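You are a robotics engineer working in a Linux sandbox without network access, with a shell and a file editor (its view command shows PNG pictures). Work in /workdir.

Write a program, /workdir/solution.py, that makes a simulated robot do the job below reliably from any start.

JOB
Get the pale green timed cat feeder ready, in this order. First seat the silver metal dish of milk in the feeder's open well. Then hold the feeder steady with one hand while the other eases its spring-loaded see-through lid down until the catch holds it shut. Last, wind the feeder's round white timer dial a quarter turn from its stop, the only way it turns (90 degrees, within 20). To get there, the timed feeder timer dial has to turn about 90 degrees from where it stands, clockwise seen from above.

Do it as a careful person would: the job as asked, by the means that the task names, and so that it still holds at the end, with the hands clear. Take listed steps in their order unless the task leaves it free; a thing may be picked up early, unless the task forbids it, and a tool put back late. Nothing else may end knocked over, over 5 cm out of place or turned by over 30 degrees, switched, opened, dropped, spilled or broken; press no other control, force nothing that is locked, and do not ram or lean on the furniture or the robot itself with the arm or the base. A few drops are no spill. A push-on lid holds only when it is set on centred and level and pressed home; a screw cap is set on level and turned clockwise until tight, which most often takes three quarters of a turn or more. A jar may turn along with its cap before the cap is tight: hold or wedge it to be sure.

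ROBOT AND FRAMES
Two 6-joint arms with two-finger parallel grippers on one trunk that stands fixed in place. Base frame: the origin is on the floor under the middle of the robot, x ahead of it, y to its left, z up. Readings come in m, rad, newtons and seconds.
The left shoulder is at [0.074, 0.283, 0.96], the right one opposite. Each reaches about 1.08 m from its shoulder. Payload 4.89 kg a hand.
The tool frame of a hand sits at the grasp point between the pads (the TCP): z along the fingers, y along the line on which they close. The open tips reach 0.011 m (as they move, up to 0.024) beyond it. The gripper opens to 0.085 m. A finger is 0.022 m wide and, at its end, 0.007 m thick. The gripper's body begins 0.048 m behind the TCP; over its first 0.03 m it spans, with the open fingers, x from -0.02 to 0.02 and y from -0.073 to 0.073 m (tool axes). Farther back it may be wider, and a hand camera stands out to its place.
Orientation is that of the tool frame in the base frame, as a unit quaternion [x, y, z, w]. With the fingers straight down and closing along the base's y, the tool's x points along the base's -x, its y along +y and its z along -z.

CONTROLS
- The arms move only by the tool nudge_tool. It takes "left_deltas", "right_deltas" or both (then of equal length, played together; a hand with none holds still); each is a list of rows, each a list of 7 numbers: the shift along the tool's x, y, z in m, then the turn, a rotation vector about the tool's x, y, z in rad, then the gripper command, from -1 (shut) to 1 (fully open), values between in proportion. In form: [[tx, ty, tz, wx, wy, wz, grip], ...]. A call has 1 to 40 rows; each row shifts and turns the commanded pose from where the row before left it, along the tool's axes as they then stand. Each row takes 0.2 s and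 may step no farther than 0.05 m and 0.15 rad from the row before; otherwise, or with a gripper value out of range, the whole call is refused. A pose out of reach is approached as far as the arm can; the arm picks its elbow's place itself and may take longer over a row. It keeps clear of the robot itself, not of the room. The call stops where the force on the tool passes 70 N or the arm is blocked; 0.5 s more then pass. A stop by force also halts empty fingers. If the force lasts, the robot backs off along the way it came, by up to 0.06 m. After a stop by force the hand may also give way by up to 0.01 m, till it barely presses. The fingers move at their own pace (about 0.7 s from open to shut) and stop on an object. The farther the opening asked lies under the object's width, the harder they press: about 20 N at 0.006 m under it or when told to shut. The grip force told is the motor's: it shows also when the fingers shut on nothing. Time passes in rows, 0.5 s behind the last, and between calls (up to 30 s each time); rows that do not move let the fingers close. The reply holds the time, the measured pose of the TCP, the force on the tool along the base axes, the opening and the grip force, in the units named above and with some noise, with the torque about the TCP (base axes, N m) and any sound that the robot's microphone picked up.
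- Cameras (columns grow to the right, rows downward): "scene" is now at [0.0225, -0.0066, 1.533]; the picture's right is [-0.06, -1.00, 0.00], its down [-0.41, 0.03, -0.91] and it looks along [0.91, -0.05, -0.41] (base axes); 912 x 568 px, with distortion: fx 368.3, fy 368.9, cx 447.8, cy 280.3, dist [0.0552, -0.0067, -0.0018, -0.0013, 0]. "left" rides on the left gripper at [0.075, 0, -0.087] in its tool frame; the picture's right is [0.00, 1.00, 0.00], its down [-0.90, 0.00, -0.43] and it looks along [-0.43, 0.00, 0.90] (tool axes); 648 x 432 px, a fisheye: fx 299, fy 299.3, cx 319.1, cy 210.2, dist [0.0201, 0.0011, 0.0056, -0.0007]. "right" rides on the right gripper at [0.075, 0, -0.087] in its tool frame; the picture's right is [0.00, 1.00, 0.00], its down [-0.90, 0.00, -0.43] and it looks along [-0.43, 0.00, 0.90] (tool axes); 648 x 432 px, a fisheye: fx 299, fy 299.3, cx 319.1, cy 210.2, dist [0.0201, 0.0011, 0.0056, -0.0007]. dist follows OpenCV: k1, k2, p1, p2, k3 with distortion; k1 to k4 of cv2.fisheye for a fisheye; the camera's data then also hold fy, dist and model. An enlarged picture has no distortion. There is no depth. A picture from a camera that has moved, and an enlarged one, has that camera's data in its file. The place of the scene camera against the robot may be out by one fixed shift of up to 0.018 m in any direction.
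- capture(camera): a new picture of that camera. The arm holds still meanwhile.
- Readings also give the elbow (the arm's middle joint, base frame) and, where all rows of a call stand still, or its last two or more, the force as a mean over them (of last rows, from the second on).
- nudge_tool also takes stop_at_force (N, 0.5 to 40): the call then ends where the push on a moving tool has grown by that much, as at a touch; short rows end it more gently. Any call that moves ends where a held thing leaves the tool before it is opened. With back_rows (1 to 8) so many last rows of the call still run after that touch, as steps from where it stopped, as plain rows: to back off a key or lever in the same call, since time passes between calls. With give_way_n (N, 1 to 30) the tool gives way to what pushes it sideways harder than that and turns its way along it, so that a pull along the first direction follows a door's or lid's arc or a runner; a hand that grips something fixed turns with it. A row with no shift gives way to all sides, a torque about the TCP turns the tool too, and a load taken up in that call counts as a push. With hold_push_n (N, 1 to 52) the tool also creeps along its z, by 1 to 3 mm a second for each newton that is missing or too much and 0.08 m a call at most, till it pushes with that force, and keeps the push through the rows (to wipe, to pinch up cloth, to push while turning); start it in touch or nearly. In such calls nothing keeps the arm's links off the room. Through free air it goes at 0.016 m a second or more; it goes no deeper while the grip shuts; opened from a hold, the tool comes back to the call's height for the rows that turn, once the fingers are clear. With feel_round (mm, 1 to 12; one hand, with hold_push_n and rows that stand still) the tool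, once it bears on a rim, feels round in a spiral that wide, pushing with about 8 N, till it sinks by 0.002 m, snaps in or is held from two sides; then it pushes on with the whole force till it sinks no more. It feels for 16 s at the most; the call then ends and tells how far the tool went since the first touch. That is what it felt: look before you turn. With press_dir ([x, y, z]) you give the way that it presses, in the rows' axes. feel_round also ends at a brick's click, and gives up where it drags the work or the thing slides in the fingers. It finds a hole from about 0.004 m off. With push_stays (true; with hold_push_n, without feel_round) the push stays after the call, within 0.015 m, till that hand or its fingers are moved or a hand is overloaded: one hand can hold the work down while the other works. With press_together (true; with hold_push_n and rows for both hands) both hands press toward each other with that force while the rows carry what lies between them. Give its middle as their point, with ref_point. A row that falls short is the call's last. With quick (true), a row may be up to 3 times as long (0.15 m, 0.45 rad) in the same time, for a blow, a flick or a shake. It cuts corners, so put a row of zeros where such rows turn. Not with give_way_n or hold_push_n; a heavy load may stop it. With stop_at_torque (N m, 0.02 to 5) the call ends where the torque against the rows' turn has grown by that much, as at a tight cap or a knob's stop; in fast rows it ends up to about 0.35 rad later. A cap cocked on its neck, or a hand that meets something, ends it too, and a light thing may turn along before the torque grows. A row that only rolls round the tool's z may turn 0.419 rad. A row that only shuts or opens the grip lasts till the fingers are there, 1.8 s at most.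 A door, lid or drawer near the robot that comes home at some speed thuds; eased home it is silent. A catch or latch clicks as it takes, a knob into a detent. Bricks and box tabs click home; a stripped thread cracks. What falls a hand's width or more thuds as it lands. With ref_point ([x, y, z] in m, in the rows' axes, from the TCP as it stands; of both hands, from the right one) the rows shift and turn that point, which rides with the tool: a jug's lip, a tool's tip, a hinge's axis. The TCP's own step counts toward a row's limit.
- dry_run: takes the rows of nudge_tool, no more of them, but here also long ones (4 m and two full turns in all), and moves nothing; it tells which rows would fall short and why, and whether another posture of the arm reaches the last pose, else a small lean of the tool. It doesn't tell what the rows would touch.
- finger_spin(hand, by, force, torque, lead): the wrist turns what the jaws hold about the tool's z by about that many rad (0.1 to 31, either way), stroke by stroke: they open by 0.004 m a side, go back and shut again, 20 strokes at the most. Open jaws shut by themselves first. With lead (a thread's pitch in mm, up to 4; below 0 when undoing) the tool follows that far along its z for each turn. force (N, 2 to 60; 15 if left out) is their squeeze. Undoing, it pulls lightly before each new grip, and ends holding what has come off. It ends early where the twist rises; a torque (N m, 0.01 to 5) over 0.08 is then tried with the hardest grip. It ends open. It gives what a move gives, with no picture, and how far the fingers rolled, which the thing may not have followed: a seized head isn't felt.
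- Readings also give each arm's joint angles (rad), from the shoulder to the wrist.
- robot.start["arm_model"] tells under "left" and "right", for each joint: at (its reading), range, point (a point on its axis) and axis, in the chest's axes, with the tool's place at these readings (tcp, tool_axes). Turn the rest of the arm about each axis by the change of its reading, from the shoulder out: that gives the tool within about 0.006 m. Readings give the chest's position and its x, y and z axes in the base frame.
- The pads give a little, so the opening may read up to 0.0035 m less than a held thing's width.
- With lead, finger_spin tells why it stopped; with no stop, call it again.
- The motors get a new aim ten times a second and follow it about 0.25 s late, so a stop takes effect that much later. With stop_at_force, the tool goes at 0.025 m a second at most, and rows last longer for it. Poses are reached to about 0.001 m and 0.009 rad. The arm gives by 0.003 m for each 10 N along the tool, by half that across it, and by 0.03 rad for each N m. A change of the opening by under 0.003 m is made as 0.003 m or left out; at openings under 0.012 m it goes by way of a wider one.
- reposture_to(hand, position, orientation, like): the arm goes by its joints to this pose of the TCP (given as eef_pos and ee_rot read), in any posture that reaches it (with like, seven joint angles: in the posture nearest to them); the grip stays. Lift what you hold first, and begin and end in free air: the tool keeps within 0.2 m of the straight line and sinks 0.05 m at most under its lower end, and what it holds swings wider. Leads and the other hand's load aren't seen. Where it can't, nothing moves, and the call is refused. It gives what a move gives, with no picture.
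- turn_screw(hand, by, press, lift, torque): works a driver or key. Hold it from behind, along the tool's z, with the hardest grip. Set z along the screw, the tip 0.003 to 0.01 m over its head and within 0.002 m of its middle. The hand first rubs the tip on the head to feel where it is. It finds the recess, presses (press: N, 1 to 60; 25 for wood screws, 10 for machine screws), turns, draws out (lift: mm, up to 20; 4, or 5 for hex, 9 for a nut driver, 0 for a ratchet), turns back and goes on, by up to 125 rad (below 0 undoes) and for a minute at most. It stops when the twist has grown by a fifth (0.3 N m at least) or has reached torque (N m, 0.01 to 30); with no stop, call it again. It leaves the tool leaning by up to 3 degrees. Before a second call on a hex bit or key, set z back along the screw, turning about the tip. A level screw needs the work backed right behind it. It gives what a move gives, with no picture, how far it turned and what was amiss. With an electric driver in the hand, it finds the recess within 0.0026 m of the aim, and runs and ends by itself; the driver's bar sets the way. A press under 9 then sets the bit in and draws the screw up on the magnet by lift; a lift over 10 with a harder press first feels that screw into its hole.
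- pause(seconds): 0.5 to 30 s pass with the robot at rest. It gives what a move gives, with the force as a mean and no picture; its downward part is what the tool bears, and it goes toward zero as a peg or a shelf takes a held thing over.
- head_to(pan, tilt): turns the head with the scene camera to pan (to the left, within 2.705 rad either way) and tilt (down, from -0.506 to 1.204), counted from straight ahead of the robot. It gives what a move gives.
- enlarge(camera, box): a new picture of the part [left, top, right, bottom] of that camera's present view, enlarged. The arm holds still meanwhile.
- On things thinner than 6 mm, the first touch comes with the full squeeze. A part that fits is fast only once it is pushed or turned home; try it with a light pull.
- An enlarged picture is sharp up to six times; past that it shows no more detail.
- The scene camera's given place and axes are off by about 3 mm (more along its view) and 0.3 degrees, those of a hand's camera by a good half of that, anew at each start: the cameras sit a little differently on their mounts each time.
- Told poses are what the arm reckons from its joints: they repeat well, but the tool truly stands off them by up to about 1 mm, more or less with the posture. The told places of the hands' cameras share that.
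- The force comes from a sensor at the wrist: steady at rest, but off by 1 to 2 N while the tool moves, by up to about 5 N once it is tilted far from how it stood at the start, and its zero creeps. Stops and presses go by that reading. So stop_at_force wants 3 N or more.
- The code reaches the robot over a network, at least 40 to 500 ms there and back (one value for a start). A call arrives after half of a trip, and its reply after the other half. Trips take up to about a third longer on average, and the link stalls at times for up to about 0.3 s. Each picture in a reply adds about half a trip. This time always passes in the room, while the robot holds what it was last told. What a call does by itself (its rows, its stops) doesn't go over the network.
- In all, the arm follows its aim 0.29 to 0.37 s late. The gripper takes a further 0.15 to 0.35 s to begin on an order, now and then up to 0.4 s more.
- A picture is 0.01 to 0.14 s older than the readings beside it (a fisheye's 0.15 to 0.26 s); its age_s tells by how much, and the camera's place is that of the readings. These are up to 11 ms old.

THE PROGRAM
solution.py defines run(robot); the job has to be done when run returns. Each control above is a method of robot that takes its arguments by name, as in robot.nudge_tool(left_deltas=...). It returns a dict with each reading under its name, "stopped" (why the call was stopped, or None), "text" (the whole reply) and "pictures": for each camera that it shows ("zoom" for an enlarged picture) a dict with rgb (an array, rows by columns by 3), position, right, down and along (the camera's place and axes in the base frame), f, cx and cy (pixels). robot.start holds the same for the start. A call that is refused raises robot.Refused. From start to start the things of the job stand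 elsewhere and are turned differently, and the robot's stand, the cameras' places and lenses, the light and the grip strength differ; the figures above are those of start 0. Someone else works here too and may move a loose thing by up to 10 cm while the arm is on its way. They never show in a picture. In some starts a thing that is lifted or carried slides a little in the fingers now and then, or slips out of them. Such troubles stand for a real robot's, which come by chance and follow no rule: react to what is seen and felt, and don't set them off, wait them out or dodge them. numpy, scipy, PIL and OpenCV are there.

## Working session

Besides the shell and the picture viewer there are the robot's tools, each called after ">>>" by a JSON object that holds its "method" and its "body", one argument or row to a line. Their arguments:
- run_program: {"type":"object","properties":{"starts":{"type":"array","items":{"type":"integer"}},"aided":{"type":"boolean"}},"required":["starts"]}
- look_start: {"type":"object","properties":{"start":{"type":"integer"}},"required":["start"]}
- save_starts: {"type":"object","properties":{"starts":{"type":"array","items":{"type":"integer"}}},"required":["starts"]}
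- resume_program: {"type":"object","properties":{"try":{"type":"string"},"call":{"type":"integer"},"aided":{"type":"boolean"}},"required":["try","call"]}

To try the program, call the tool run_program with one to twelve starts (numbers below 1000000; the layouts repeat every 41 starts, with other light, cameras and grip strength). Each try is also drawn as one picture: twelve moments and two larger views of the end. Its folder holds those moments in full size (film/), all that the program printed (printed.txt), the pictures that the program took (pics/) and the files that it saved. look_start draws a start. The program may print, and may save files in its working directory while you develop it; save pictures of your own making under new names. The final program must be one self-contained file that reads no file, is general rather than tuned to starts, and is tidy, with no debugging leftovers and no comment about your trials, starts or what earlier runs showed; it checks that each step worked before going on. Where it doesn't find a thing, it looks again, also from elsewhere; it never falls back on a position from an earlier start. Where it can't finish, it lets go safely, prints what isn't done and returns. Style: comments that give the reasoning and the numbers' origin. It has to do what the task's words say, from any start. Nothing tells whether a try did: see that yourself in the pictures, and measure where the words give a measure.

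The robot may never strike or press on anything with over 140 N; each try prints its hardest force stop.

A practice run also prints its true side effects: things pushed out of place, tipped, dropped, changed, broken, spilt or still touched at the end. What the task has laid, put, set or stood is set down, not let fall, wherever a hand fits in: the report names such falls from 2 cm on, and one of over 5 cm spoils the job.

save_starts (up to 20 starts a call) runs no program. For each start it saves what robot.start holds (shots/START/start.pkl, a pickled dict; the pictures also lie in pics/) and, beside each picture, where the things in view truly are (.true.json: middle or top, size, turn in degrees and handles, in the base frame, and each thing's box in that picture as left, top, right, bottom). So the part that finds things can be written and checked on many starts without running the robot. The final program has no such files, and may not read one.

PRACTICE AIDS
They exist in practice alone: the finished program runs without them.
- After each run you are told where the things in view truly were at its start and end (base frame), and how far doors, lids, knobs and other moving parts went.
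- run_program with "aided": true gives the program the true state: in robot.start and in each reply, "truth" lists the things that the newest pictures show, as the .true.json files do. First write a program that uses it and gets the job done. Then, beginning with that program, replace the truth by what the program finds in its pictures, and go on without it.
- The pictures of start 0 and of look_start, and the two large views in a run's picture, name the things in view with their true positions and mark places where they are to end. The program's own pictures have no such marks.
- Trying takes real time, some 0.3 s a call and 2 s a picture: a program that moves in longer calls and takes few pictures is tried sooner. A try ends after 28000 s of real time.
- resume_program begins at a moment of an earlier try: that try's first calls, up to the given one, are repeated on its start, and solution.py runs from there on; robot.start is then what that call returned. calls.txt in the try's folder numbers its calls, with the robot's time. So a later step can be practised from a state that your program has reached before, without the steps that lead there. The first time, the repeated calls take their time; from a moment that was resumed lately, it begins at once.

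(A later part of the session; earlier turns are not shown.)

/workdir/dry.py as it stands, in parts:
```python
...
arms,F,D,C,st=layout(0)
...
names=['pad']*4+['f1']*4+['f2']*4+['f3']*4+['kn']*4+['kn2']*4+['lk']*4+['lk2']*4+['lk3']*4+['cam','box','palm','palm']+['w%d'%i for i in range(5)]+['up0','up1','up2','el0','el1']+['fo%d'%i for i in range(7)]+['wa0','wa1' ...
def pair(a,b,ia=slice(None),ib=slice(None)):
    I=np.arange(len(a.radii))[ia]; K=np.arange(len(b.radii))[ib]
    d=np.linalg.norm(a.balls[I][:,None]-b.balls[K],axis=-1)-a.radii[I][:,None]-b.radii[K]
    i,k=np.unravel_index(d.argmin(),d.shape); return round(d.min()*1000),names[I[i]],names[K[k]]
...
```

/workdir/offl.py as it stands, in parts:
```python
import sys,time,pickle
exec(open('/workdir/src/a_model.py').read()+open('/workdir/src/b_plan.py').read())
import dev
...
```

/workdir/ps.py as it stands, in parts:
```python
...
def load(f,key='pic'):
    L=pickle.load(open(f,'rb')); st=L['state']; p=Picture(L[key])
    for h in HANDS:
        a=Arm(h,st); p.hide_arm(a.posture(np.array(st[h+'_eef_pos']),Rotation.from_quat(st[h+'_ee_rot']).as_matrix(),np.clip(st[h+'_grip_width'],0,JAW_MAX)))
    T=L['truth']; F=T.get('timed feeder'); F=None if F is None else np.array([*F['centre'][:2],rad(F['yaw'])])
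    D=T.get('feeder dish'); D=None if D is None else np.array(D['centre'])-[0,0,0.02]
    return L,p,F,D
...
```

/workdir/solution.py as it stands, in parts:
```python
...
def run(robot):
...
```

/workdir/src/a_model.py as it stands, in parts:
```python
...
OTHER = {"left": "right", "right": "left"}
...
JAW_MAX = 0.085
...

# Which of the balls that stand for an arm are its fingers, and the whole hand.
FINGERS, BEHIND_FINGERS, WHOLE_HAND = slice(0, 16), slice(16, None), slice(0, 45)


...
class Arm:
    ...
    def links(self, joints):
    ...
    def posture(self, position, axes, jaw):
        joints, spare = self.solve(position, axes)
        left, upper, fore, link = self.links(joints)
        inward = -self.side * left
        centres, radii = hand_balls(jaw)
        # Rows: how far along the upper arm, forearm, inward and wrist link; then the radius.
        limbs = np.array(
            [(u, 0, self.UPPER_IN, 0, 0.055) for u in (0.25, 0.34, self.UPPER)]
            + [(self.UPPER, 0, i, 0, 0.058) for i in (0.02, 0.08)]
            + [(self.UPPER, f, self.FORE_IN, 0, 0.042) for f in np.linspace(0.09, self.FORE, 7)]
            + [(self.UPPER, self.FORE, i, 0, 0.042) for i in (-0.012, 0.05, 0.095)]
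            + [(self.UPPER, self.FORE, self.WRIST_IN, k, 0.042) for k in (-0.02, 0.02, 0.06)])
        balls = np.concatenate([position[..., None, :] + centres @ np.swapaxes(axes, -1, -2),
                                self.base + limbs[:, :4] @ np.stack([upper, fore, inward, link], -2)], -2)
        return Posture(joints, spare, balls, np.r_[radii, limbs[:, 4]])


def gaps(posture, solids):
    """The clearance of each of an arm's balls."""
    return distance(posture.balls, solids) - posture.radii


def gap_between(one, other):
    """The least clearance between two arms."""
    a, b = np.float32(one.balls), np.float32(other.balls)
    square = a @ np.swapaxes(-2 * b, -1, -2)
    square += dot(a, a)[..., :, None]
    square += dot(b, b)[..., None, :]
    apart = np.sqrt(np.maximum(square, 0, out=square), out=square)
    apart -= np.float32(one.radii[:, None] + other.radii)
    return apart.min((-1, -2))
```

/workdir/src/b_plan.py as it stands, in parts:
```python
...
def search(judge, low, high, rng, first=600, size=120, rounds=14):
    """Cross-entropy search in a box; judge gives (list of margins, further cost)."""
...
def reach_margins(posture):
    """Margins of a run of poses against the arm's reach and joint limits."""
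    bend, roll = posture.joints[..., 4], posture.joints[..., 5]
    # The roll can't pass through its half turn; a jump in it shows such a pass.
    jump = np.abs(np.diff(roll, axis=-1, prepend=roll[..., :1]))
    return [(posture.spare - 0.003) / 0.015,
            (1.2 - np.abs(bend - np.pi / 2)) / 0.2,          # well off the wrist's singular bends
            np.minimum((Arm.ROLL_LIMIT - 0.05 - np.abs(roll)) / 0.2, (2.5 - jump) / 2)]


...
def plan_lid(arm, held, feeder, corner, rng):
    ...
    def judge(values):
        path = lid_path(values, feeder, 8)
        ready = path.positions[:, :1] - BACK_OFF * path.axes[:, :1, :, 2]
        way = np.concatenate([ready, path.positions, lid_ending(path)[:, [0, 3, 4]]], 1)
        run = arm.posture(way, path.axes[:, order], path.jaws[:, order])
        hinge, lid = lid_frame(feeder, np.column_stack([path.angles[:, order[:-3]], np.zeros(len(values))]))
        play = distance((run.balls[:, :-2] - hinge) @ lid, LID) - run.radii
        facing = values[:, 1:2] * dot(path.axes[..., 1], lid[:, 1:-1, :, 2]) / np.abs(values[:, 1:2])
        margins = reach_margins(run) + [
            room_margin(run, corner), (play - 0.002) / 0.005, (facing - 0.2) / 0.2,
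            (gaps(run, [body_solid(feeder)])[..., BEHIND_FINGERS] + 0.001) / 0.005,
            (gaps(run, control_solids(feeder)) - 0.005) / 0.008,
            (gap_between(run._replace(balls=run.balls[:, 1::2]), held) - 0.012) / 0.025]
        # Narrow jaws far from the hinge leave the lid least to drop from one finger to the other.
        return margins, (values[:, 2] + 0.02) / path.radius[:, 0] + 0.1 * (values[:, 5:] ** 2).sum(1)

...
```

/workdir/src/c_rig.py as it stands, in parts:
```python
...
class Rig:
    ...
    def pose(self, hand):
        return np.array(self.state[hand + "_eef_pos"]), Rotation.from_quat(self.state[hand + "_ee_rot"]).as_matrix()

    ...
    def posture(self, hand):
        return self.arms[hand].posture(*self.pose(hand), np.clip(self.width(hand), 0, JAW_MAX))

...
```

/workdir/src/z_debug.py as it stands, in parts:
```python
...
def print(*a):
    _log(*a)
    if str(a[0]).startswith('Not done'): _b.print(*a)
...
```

>>> {"method": "run_program", "body": {
  "starts": [41],
  "aided": true
}}

```text
start 41: the program ran to its end; ended at 194 s after 363 calls; force stops 0; side effects: none; picture: runs/020_start41/film.png
truly, at the start (base frame, m): feeder dish middle [0.846, -0.1, 0.838], turned -90.0 degrees; timed feeder well top [0.916, 0.218, 0.811], turned -90.0 degrees; timed feeder middle [0.876, 0.218, 0.83], turned -90.0 degrees; timed feeder lid middle [1.018, 0.217, 0.942], turned to 105.0 degrees (shut 0.0, open 105.0); timed feeder timer dial middle [0.793, 0.253, 0.872], turned to 0.0 degrees (shut 0.0, open 240.0); timed feeder catch key middle [0.796, 0.168, 0.863], slid to -0.0 (shut 0.0, open 0.002)
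truly, at the end (base frame, m): feeder dish middle [0.846, -0.1, 0.838], turned -90.0 degrees; timed feeder well top [0.916, 0.218, 0.811], turned -90.0 degrees; timed feeder middle [0.876, 0.218, 0.83], turned -90.0 degrees; timed feeder lid middle [1.018, 0.217, 0.942], turned to 105.0 degrees (shut 0.0, open 105.0); timed feeder timer dial middle [0.793, 0.253, 0.872], turned to 0.0 degrees (shut 0.0, open 240.0)
truly, parts that move: timed feeder lid turns from 0 (shut) to 105 (open) degrees: 105 at the start, 105 to 105 on the way, 105 at the end; timed feeder timer dial turns from 0 (shut) to 240 (open) degrees: 0 at the start, 0 to 0 on the way, 0 at the end; timed feeder catch key slides from 0 (shut) to 2 (open) mm: -0 at the start, -0 to -0 on the way, -0 at the end; food scale tare button slides from 0 (shut) to 2 (open) mm: -0 at the start, -0 to -0 on the way, -0 at the end; spinning cat toy arm turns from 0 (shut) to 360 (open) degrees: 0 at the start, 0 to 0 on the way, 0 at the end
```

```bash
cd /workdir && cat > dry2.py <<'EOF'
from dry import *
from PIL import Image, ImageDraw
S=pickle.load(open('runs/020_start41/dry_self.pkl','rb')); a=arms['right']
rows=[]
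for o in S:
    m=re.search(r'row (\d+)',o['text']); n=int(m.group(1)) if m else 40
    J=o['J'][n]; p=a.posture(*a.pose(J),o['jaw'])
    rows.append((np.degrees(J[3]+np.pi/2-J[1]-J[2]),np.degrees(J[5]),np.degrees(J[4]),o['jaw'],n,pair(p,p,slice(0,41),slice(54,59))))
rows.sort(key=lambda r:r[2])
for r in rows[:45]: print('w1 %.0f roll %.0f bend %.0f jaw %.3f n %d'%r[:5],r[5])
print([ (round(r[0]),round(r[2])) for r in sorted(rows)][::3])
G=[]
for o in pickle.load(open('runs/020_start41/dry.pkl','rb')):
    a=arms[o['h']]; b=arms[OTHER[o['h']]]; ot=b.posture(*b.pose(o['other']),JAW_MAX)
    m=re.search(r'row (\d+)',o['text']); n=int(m.group(1)) if m else 40
    G.append(pair(a.posture(*a.pose(o['J'][n]),JAW_MAX),ot)+(bool(m),))
D=collections.defaultdict(list)
for g in G: D[g[1][:2],g[2]].append(int(g[0]))
for k in sorted(D): print(k,sorted(D[k]))
EOF
python3 dry2.py
```

```text
w1 -44 roll -128 bend 147 jaw 0.085 n 31 (20, 'lk3', 'wa0')
w1 -59 roll 46 bend 147 jaw 0.085 n 31 (20, 'lk3', 'wa0')
w1 -47 roll -122 bend 147 jaw 0.085 n 31 (20, 'lk3', 'wa0')
w1 -40 roll 64 bend 147 jaw 0.085 n 31 (21, 'lk3', 'wa0')
w1 -20 roll 43 bend 147 jaw 0.085 n 31 (20, 'lk3', 'wa0')
w1 -53 roll -122 bend 147 jaw 0.085 n 31 (20, 'lk3', 'wa0')
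w1 -35 roll -134 bend 147 jaw 0.085 n 31 (20, 'lk3', 'wa0')
w1 -53 roll -139 bend 147 jaw 0.085 n 31 (20, 'lk3', 'wa0')
w1 -48 roll 58 bend 147 jaw 0.085 n 31 (20, 'lk3', 'wa0')
w1 -34 roll 38 bend 147 jaw 0.085 n 31 (21, 'lk3', 'wa0')
w1 -25 roll -145 bend 149 jaw 0.085 n 32 (19, 'lk3', 'wa0')
w1 -67 roll -139 bend 149 jaw 0.085 n 32 (17, 'lk3', 'wa0')
w1 7 roll -111 bend 149 jaw 0.085 n 32 (18, 'lk3', 'wa0')
w1 -4 roll -107 bend 149 jaw 0.085 n 32 (20, 'lk3', 'wa0')
w1 -39 roll 75 bend 149 jaw 0.085 n 32 (21, 'lk3', 'wa0')
w1 -1 roll 44 bend 149 jaw 0.085 n 32 (16, 'lk3', 'wa0')
w1 -31 roll -101 bend 149 jaw 0.085 n 32 (23, 'lk3', 'wa0')
w1 -58 roll -142 bend 149 jaw 0.085 n 32 (18, 'lk3', 'wa0')
w1 -20 roll -123 bend 149 jaw 0.085 n 32 (16, 'lk3', 'wa0')
w1 -61 roll -99 bend 149 jaw 0.085 n 32 (25, 'lk3', 'wa0')
w1 -78 roll 78 bend 149 jaw 0.085 n 32 (22, 'lk3', 'wa0')
w1 -3 roll 35 bend 149 jaw 0.085 n 32 (19, 'lk3', 'wa0')
w1 -44 roll 37 bend 149 jaw 0.085 n 32 (18, 'lk3', 'wa0')
w1 -53 roll 33 bend 149 jaw 0.085 n 32 (20, 'lk3', 'wa0')
w1 -86 roll -129 bend 149 jaw 0.085 n 32 (16, 'lk3', 'wa0')
w1 -1 roll 39 bend 149 jaw 0.085 n 32 (17, 'lk3', 'wa0')
w1 -80 roll -111 bend 149 jaw 0.085 n 32 (18, 'lk3', 'wa0')
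w1 -10 roll 46 bend 149 jaw 0.085 n 32 (16, 'lk3', 'wa0')
w1 -42 roll 84 bend 151 jaw 0.085 n 33 (22, 'lk3', 'wa0')
w1 9 roll 73 bend 151 jaw 0.085 n 33 (16, 'lk3', 'wa0')
w1 -33 roll 86 bend 151 jaw 0.085 n 33 (24, 'lk3', 'wa0')
w1 -63 roll -92 bend 151 jaw 0.085 n 33 (25, 'lk3', 'wa0')
w1 -2 roll -96 bend 153 jaw 0.085 n 34 (18, 'lk3', 'wa0')
w1 -65 roll 89 bend 153 jaw 0.085 n 34 (22, 'lk3', 'wa0')
w1 4 roll -151 bend 153 jaw 0.085 n 34 (18, 'lk3', 'wa0')
w1 -21 roll 95 bend 155 jaw 0.085 n 35 (23, 'lk3', 'wa0')
w1 -22 roll 25 bend 155 jaw 0.085 n 35 (19, 'lk3', 'wa0')
w1 -58 roll -85 bend 155 jaw 0.085 n 35 (23, 'lk3', 'wa0')
w1 -35 roll -154 bend 155 jaw 0.085 n 35 (19, 'lk3', 'wa0')
w1 -45 roll -79 bend 157 jaw 0.085 n 36 (23, 'cam', 'wa0')
w1 -45 roll -80 bend 157 jaw 0.085 n 36 (23, 'lk3', 'wa0')
w1 -36 roll 25 bend 157 jaw 0.085 n 36 (18, 'lk3', 'wa0')
w1 -11 roll 99 bend 157 jaw 0.085 n 36 (22, 'lk3', 'wa0')
w1 -53 roll -96 bend 157 jaw 0.030 n 36 (17, 'lk3', 'wa0')
w1 -43 roll 69 bend 157 jaw 0.030 n 36 (13, 'lk3', 'wa0')
[(-111, 165), (-90, 159), (-86, 149), (-84, 159), (-81, 165), (-79, 165), (-78, 165), (-69, 165), (-68, 157), (-67, 165), (-66, 165), (-64, 165), (-62, 165), (-61, 161), (-61, 163), (-59, 157), (-58, 149), (-57, 159), (-54, 165), (-53, 147), (-53, 157), (-52, 165), (-49, 165), (-49, 165), (-47, 165), (-45, 157), (-44, 157), (-44, 163), (-43, 165), (-42, 165), (-40, 147), (-39, 165), (-39, 165), (-38, 165), (-36, 165), (-35, 165), (-35, 165), (-34, 147), (-33, 165), (-32, 165), (-29, 165), (-26, 165), (-26, 165), (-24, 165), (-24, 159), (-23, 165), (-22, 157), (-21, 155), (-20, 147), (-16, 165), (-14, 165), (-13, 165), (-11, 157), (-10, 159), (-7, 165), (-3, 149), (-2, 153), (0, 159), (5, 165), (6, 165), (7, 165), (8, 165), (10, 165), (11, 165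), (20, 165), (30, 165), (36, 165)]
('bo', 'wb0') [-11, -7, -2]
('bo', 'wb1') [-26, -23, -15]
('ca', 'el1') [8]
('ca', 'fo1') [-1]
('ca', 'fo2') [-5]
('ca', 'fo3') [-7]
('ca', 'up2') [3]
('ca', 'wb0') [-20, -18, -14, -14, -10, -6, -4, -3]
('f1', 'fo2') [1]
('f1', 'wb0') [-14, -7, 6, 24]
('f3', 'wb1') [-25]
('kn', 'fo1') [-2]
('kn', 'fo2') [-4]
('kn', 'fo3') [-6, -5]
('kn', 'wb0') [-27, -19, -15, -8, -7, -6, -5, -3, -2, -1, 0, 2]
('kn', 'wb1') [-38, -17, -15, -13, -9, -9, -8, -7, -5, -3]
('lk', 'fo2') [-3]
('lk', 'fo3') [-4]
('lk', 'wb0') [-27, -18, -17, -15, -11, -10, -10, -9, -8, -5, -3]
('lk', 'wb1') [-28, -17, -15, -8]
('pa', 'wb0') [-32, -20, -5, -5, -1, -1, 3, 8]
('pa', 'wb1') [-11, -1]
('w0', 'wb0') [-24, 1, 2]
('w1', 'wb0') [-30, -17, -6]
('w2', 'up2') [37]
('w2', 'wb0') [-23, -17, -13, -13, -12, -7, -4, -1, 0]
('w3', 'fo2') [-6]
('w3', 'up2') [7, 34, 41]
('w4', 'el1') [17]
('w4', 'fo1') [-6, -5, 19]
('w4', 'up2') [5, 7, 12, 13, 13, 14, 16, 17, 17, 17, 17, 19, 20, 21, 22, 23, 23, 24, 24, 24, 25, 25, 27, 27, 28, 28, 31, 32, 40]
('wb', 'up2') [7, 11, 12, 13, 14, 15, 16, 17, 18, 18, 20, 20, 20, 21, 22, 23, 23, 25, 26]
```

```bash
cd /workdir && cat > dry3.py <<'EOF'
from dry import *
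E=[]
for o in pickle.load(open('runs/020_start41/dry.pkl','rb'))+pickle.load(open('runs/019_start41/dry.pkl','rb')):
    a=arms[o['h']]; b=arms[OTHER[o['h']]]; ot=b.posture(*b.pose(o['other']),JAW_MAX)
    m=re.search(r'row (\d+)',o['text'])
    if not m or 'other arm' not in o['text']: continue
    n=int(m.group(1)); me=a.posture(*a.pose(o['J'][n]),JAW_MAX); g=pair(me,ot)
    if g[0]>5:
        left,upper,fore,link=b.links(o['other']); 
        if g[2] in('up2','el1','fo1'): E.append((me,ot.balls[47],upper,-b.side*left,np.cross(left,upper)))
        else: print(g,o['h'],n,np.degrees(o['J'][n]).round(),np.degrees(o['other']).round())
best=[]
for du in np.arange(-0.1,0.05,0.01):
  for di in np.arange(-0.04,0.07,0.01):
    d=np.array([(np.linalg.norm(me.balls-(c+du*u+di*i),axis=1)-me.radii).min() for me,c,u,i,f in E])
    best.append((d.std(),du,di,d.min(),d.mean(),d.max()))
print(np.round(sorted(best)[:4],3).tolist()); print([np.round(b,3).tolist() for b in best if abs(b[1])<1e-6 and abs(b[2])<1e-6])
EOF
python3 dry3.py
```

```text
(24, 'f1', 'wb0') right 33 [ 48.  44.  41. -36. 128.  99.] [ -3.  50.  34.  -4. 107.  94.]
(6, 'f1', 'wb0') right 24 [ 40.  28.  67. -28. 129.  87.] [-14.  58.  28. -29.  92.  89.]
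(8, 'pad', 'wb0') left 20 [-24.  21.  81. -43. 114. -79.] [ 14.  58.  28. -29.  89.  83.]
[[0.002, -0.03, 0.02, 0.077, 0.081, 0.089], [0.003, -0.04, 0.01, 0.087, 0.093, 0.099], [0.003, -0.04, 0.02, 0.083, 0.088, 0.094], [0.003, -0.03, 0.01, 0.081, 0.087, 0.095]]
[[0.007, -0.0, 0.0, 0.062, 0.076, 0.096]]
```

```bash
cd /workdir && grep -l "out of reach" runs/01[0-2]*/log.txt runs/016*/log.txt runs/018*/log.txt; grep -h "out of reach" runs/01[0-2]*/log.txt runs/016*/log.txt runs/018*/log.txt | cut -c1-300 | head; python3 - <<'EOF'
p='src/a_model.py'; s=open(p).read()
s=s.replace('''            [(u, 0, self.UPPER_IN, 0, 0.055) for u in (0.25, 0.34, self.UPPER)]
''','''            [(u, 0, self.UPPER_IN, 0, 0.055) for u in (0.22, 0.3)] + [(0.395, 0, self.UPPER_IN + 0.02, 0, 0.085)]
''')
s=s.replace('''# Which of the balls that stand for an arm are its fingers, and the whole hand.
FINGERS, BEHIND_FINGERS, WHOLE_HAND = slice(0, 16), slice(16, None), slice(0, 45)
''','''# Parts of the list of balls that stands for an arm.
FINGERS, BEHIND_FINGERS, GRIPPER, FOREARM_END = slice(0, 16), slice(16, None), slice(0, 40), slice(57, 58)
''')
open(p,'w').write(s)
p='src/b_plan.py'; s=open(p).read()
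s=s.replace("WHOLE_HAND","GRIPPER")
s=s.replace('''    return [(posture.spare - 0.003) / 0.015,
''','''    # Bent far inward, the gripper nears its own forearm; the robot keeps up to 25 mm between them.
    fold = gap_between(part_of(posture, GRIPPER), part_of(posture, FOREARM_END))
    return [(posture.spare - 0.003) / 0.015, (fold - 0.027) / 0.012,
''')
s=s.replace("gap_between(run._replace(balls=run.balls[:, 1::2]), held)","gap_between(run._replace(balls=run.balls[:, [0, 1, 3, 5, 7, 9, 11]]), held)")
open(p,'w').write(s)
p='src/a_model.py'; s=open(p).read()
s=s.replace('''def gaps(posture, solids):''','''def part_of(posture, balls):
    return posture._replace(balls=posture.balls[..., balls, :], radii=posture.radii[balls])


def gaps(posture, solids):''')
s=s.replace('"""The least clearance between two arms."""','"""The least clearance between two arms, or parts of them."""')
open(p,'w').write(s)
EOF
python3 -c "
from dry import *
print(names[57],names[39],names[47])"
export OMP_NUM_THREADS=1; (python3 offl.py lid $(seq 0 19)  > a.txt &  python3 offl.py lid $(seq 20 39) > b.txt; wait); cat a.txt b.txt | cut -d'|' -f1 | paste - - | column -t
```

```text
runs/018_start49/log.txt
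runs/018_start62/log.txt
79.1 travel<ease_lid r 18 [0.627 0.018 1.052] w 0.0847 F [-0.9, -2.8, 0.6] Fo [-1.4, -0.5, 7.4]  {'right hand out of reach, approached as far as the arm can': 'row 17 (row 17: the arm would meet the other arm; short by 0.014 m and 0.035 rad)'}
77.2 travel<ease_lid r 21 [0.753 0.087 0.987] w 0.0853 F [-0.1, 1.5, 0.9] Fo [-1.3, 0.0, 7.3]  {'right hand out of reach, approached as far as the arm can': "row 21 (row 21: the arm would meet the robot's body; short by 0.01 m and 0.017 rad)"}
80.2 leave<let_go r 5 [0.753 0.087 1.016] w 0.0853 F [-0.5, 1.2, 0.4] Fo [-0.3, -1.0, 0.0]  {'right hand out of reach, approached as far as the arm can': "row 3 (row 3: the arm would meet the robot's body; short by 0.021 m and 0.0 rad)"}
wa0 palm up2bash: column: command not found
```

```bash
cd /workdir && cat a.txt b.txt | cut -d'|' -f1 | paste - - ; export OMP_NUM_THREADS=1; (python3 offl.py dish  > c.txt &  python3 offl.py dial > d.txt; wait); python3 - <<'EOF'
import re
for f in 'c.txt','d.txt':
    print(f,[(l.split()[0],max(float(x.split('/')[1]) for x in l.split('|')[0].split()[2:])) for l in open(f)])
EOF
```

```text
0 -90 42.5/-2.59 42.8/-2.59 0.3/0.97 0.3/1.00 	1 -84 47.0/-2.85 54.7/-3.22 0.3/0.95 0.3/0.98 
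2 -178 0.5/0.88 0.4/0.89 54.9/-1.91 69.0/-1.90 	3 -95 0.3/0.97 0.3/0.98 0.3/0.95 0.4/0.94 
4 -78 0.8/0.40 0.8/0.44 0.2/0.97 0.2/0.99 	5 -91 31.8/-1.94 34.1/-2.05 0.3/0.98 0.3/0.96 
6 48 24.5/-1.47 24.0/-1.44 0.4/0.99 0.3/0.92 	7 180 0.2/0.98 0.2/0.98 0.9/0.45 1.0/0.42 
8 140 0.4/0.89 0.4/0.92 11.5/-0.46 8.2/-0.24 	9 145 0.4/0.89 0.4/0.93 61.6/-2.25 55.4/-2.08 
10 151 0.3/0.89 0.3/0.85 33.3/-1.92 33.2/-1.93 	11 18 0.4/0.95 0.5/0.96 0.2/1.00 0.2/1.01 
12 -60 54.1/-2.88 54.1/-2.90 0.2/1.00 0.2/0.99 	13 177 0.2/0.97 0.2/1.01 32.6/-1.97 14.7/-0.68 
14 -101 0.3/1.00 0.3/0.99 0.3/0.98 0.4/0.93 	15 84 3.9/0.16 5.7/0.01 2.4/0.29 2.4/0.29 
16 -29 93.4/-5.13 110.9/-4.89 0.2/1.01 0.2/1.00 	17 -91 0.2/0.99 0.2/0.99 0.4/0.88 0.3/1.00 
18 -35 27.8/-1.64 30.3/-1.77 0.2/0.96 0.2/1.00 	19 6 0.5/0.96 0.5/0.94 0.2/1.01 0.2/1.02 
20 -130 0.2/0.99 0.2/1.00 0.7/0.64 0.4/0.96 	21 129 1.1/0.75 1.2/0.51 132.2/-5.23 107.1/-4.05 
22 111 0.3/0.97 0.3/0.96 0.8/0.61 0.8/0.58 	23 -72 0.4/0.86 0.4/0.69 0.2/0.99 0.2/0.97 
24 -82 54.8/-3.28 64.3/-3.66 0.3/0.95 0.3/1.00 	25 18 0.6/0.91 0.5/0.93 0.2/0.99 0.2/0.97 
26 79 1.6/0.32 1.8/0.30 0.7/0.80 0.7/0.85 	27 179 0.2/0.98 0.2/0.94 0.8/0.59 0.7/0.62 
28 -100 0.2/1.01 0.2/0.99 0.3/0.97 0.3/1.01 	29 -8 15.7/-0.80 15.4/-0.79 0.2/0.98 0.2/0.99 
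30 105 0.3/0.95 0.3/0.95 0.7/0.93 0.5/0.99 	31 -132 0.2/0.97 0.2/0.98 4.1/0.21 4.2/0.19 
32 96 0.3/0.95 0.3/0.97 1.9/0.30 1.9/0.30 	33 82 0.3/0.99 0.3/0.98 0.6/0.93 0.4/0.94 
34 -105 22.1/-1.29 22.0/-1.29 0.3/0.98 0.3/1.00 	35 114 0.4/0.94 0.4/0.93 43.2/-1.35 39.9/-1.98 
36 -24 0.8/0.75 0.9/0.81 0.2/0.99 0.2/1.00 	37 -157 0.2/0.98 0.2/0.98 0.9/0.52 0.6/0.89 
38 -73 3.6/0.15 3.6/0.17 0.2/1.00 0.2/0.98 	39 2 0.6/0.96 0.7/0.93 0.2/0.98 0.2/1.01 
c.txt [('0', 0.82), ('1', 0.82), ('2', 0.82), ('3', 0.82), ('4', 0.82), ('5', 0.82), ('6', 0.46), ('7', 0.81), ('8', 0.46), ('9', 0.78), ('10', 0.82), ('11', 0.82), ('12', 0.82), ('13', 0.52), ('14', 0.82), ('15', 0.45), ('16', 0.82), ('17', 0.82), ('18', 0.82), ('19', 0.82), ('20', 0.82), ('21', 0.31), ('22', 0.44), ('23', 0.82), ('24', 0.82), ('25', 0.82), ('26', 0.46), ('27', 0.79), ('28', 0.82), ('29', 0.82), ('30', 0.81), ('31', 0.82), ('32', 0.8), ('33', 0.8), ('34', 0.82), ('35', 0.75), ('36', 0.82), ('37', 0.82), ('38', 0.82), ('39', 0.81)]
d.txt [('0', 1.19), ('1', 1.19), ('2', 0.52), ('3', 1.19), ('4', 1.19), ('5', 1.19), ('6', 0.97), ('7', 1.19), ('8', 1.0), ('9', 0.96), ('10', 0.96), ('11', 1.19), ('12', 1.19), ('13', 0.98), ('14', 1.19), ('15', 0.97), ('16', 1.19), ('17', 1.19), ('18', 1.19), ('19', 1.19), ('20', 1.19), ('21', 0.38), ('22', 1.0), ('23', 1.19), ('24', 1.19), ('25', 0.99), ('26', 0.99), ('27', 1.19), ('28', 1.19), ('29', 1.0), ('30', 1.19), ('31', 1.19), ('32', 1.0), ('33', 0.99), ('34', 1.19), ('35', 0.98), ('36', 1.19), ('37', 1.19), ('38', 1.19), ('39', 1.0)]
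```

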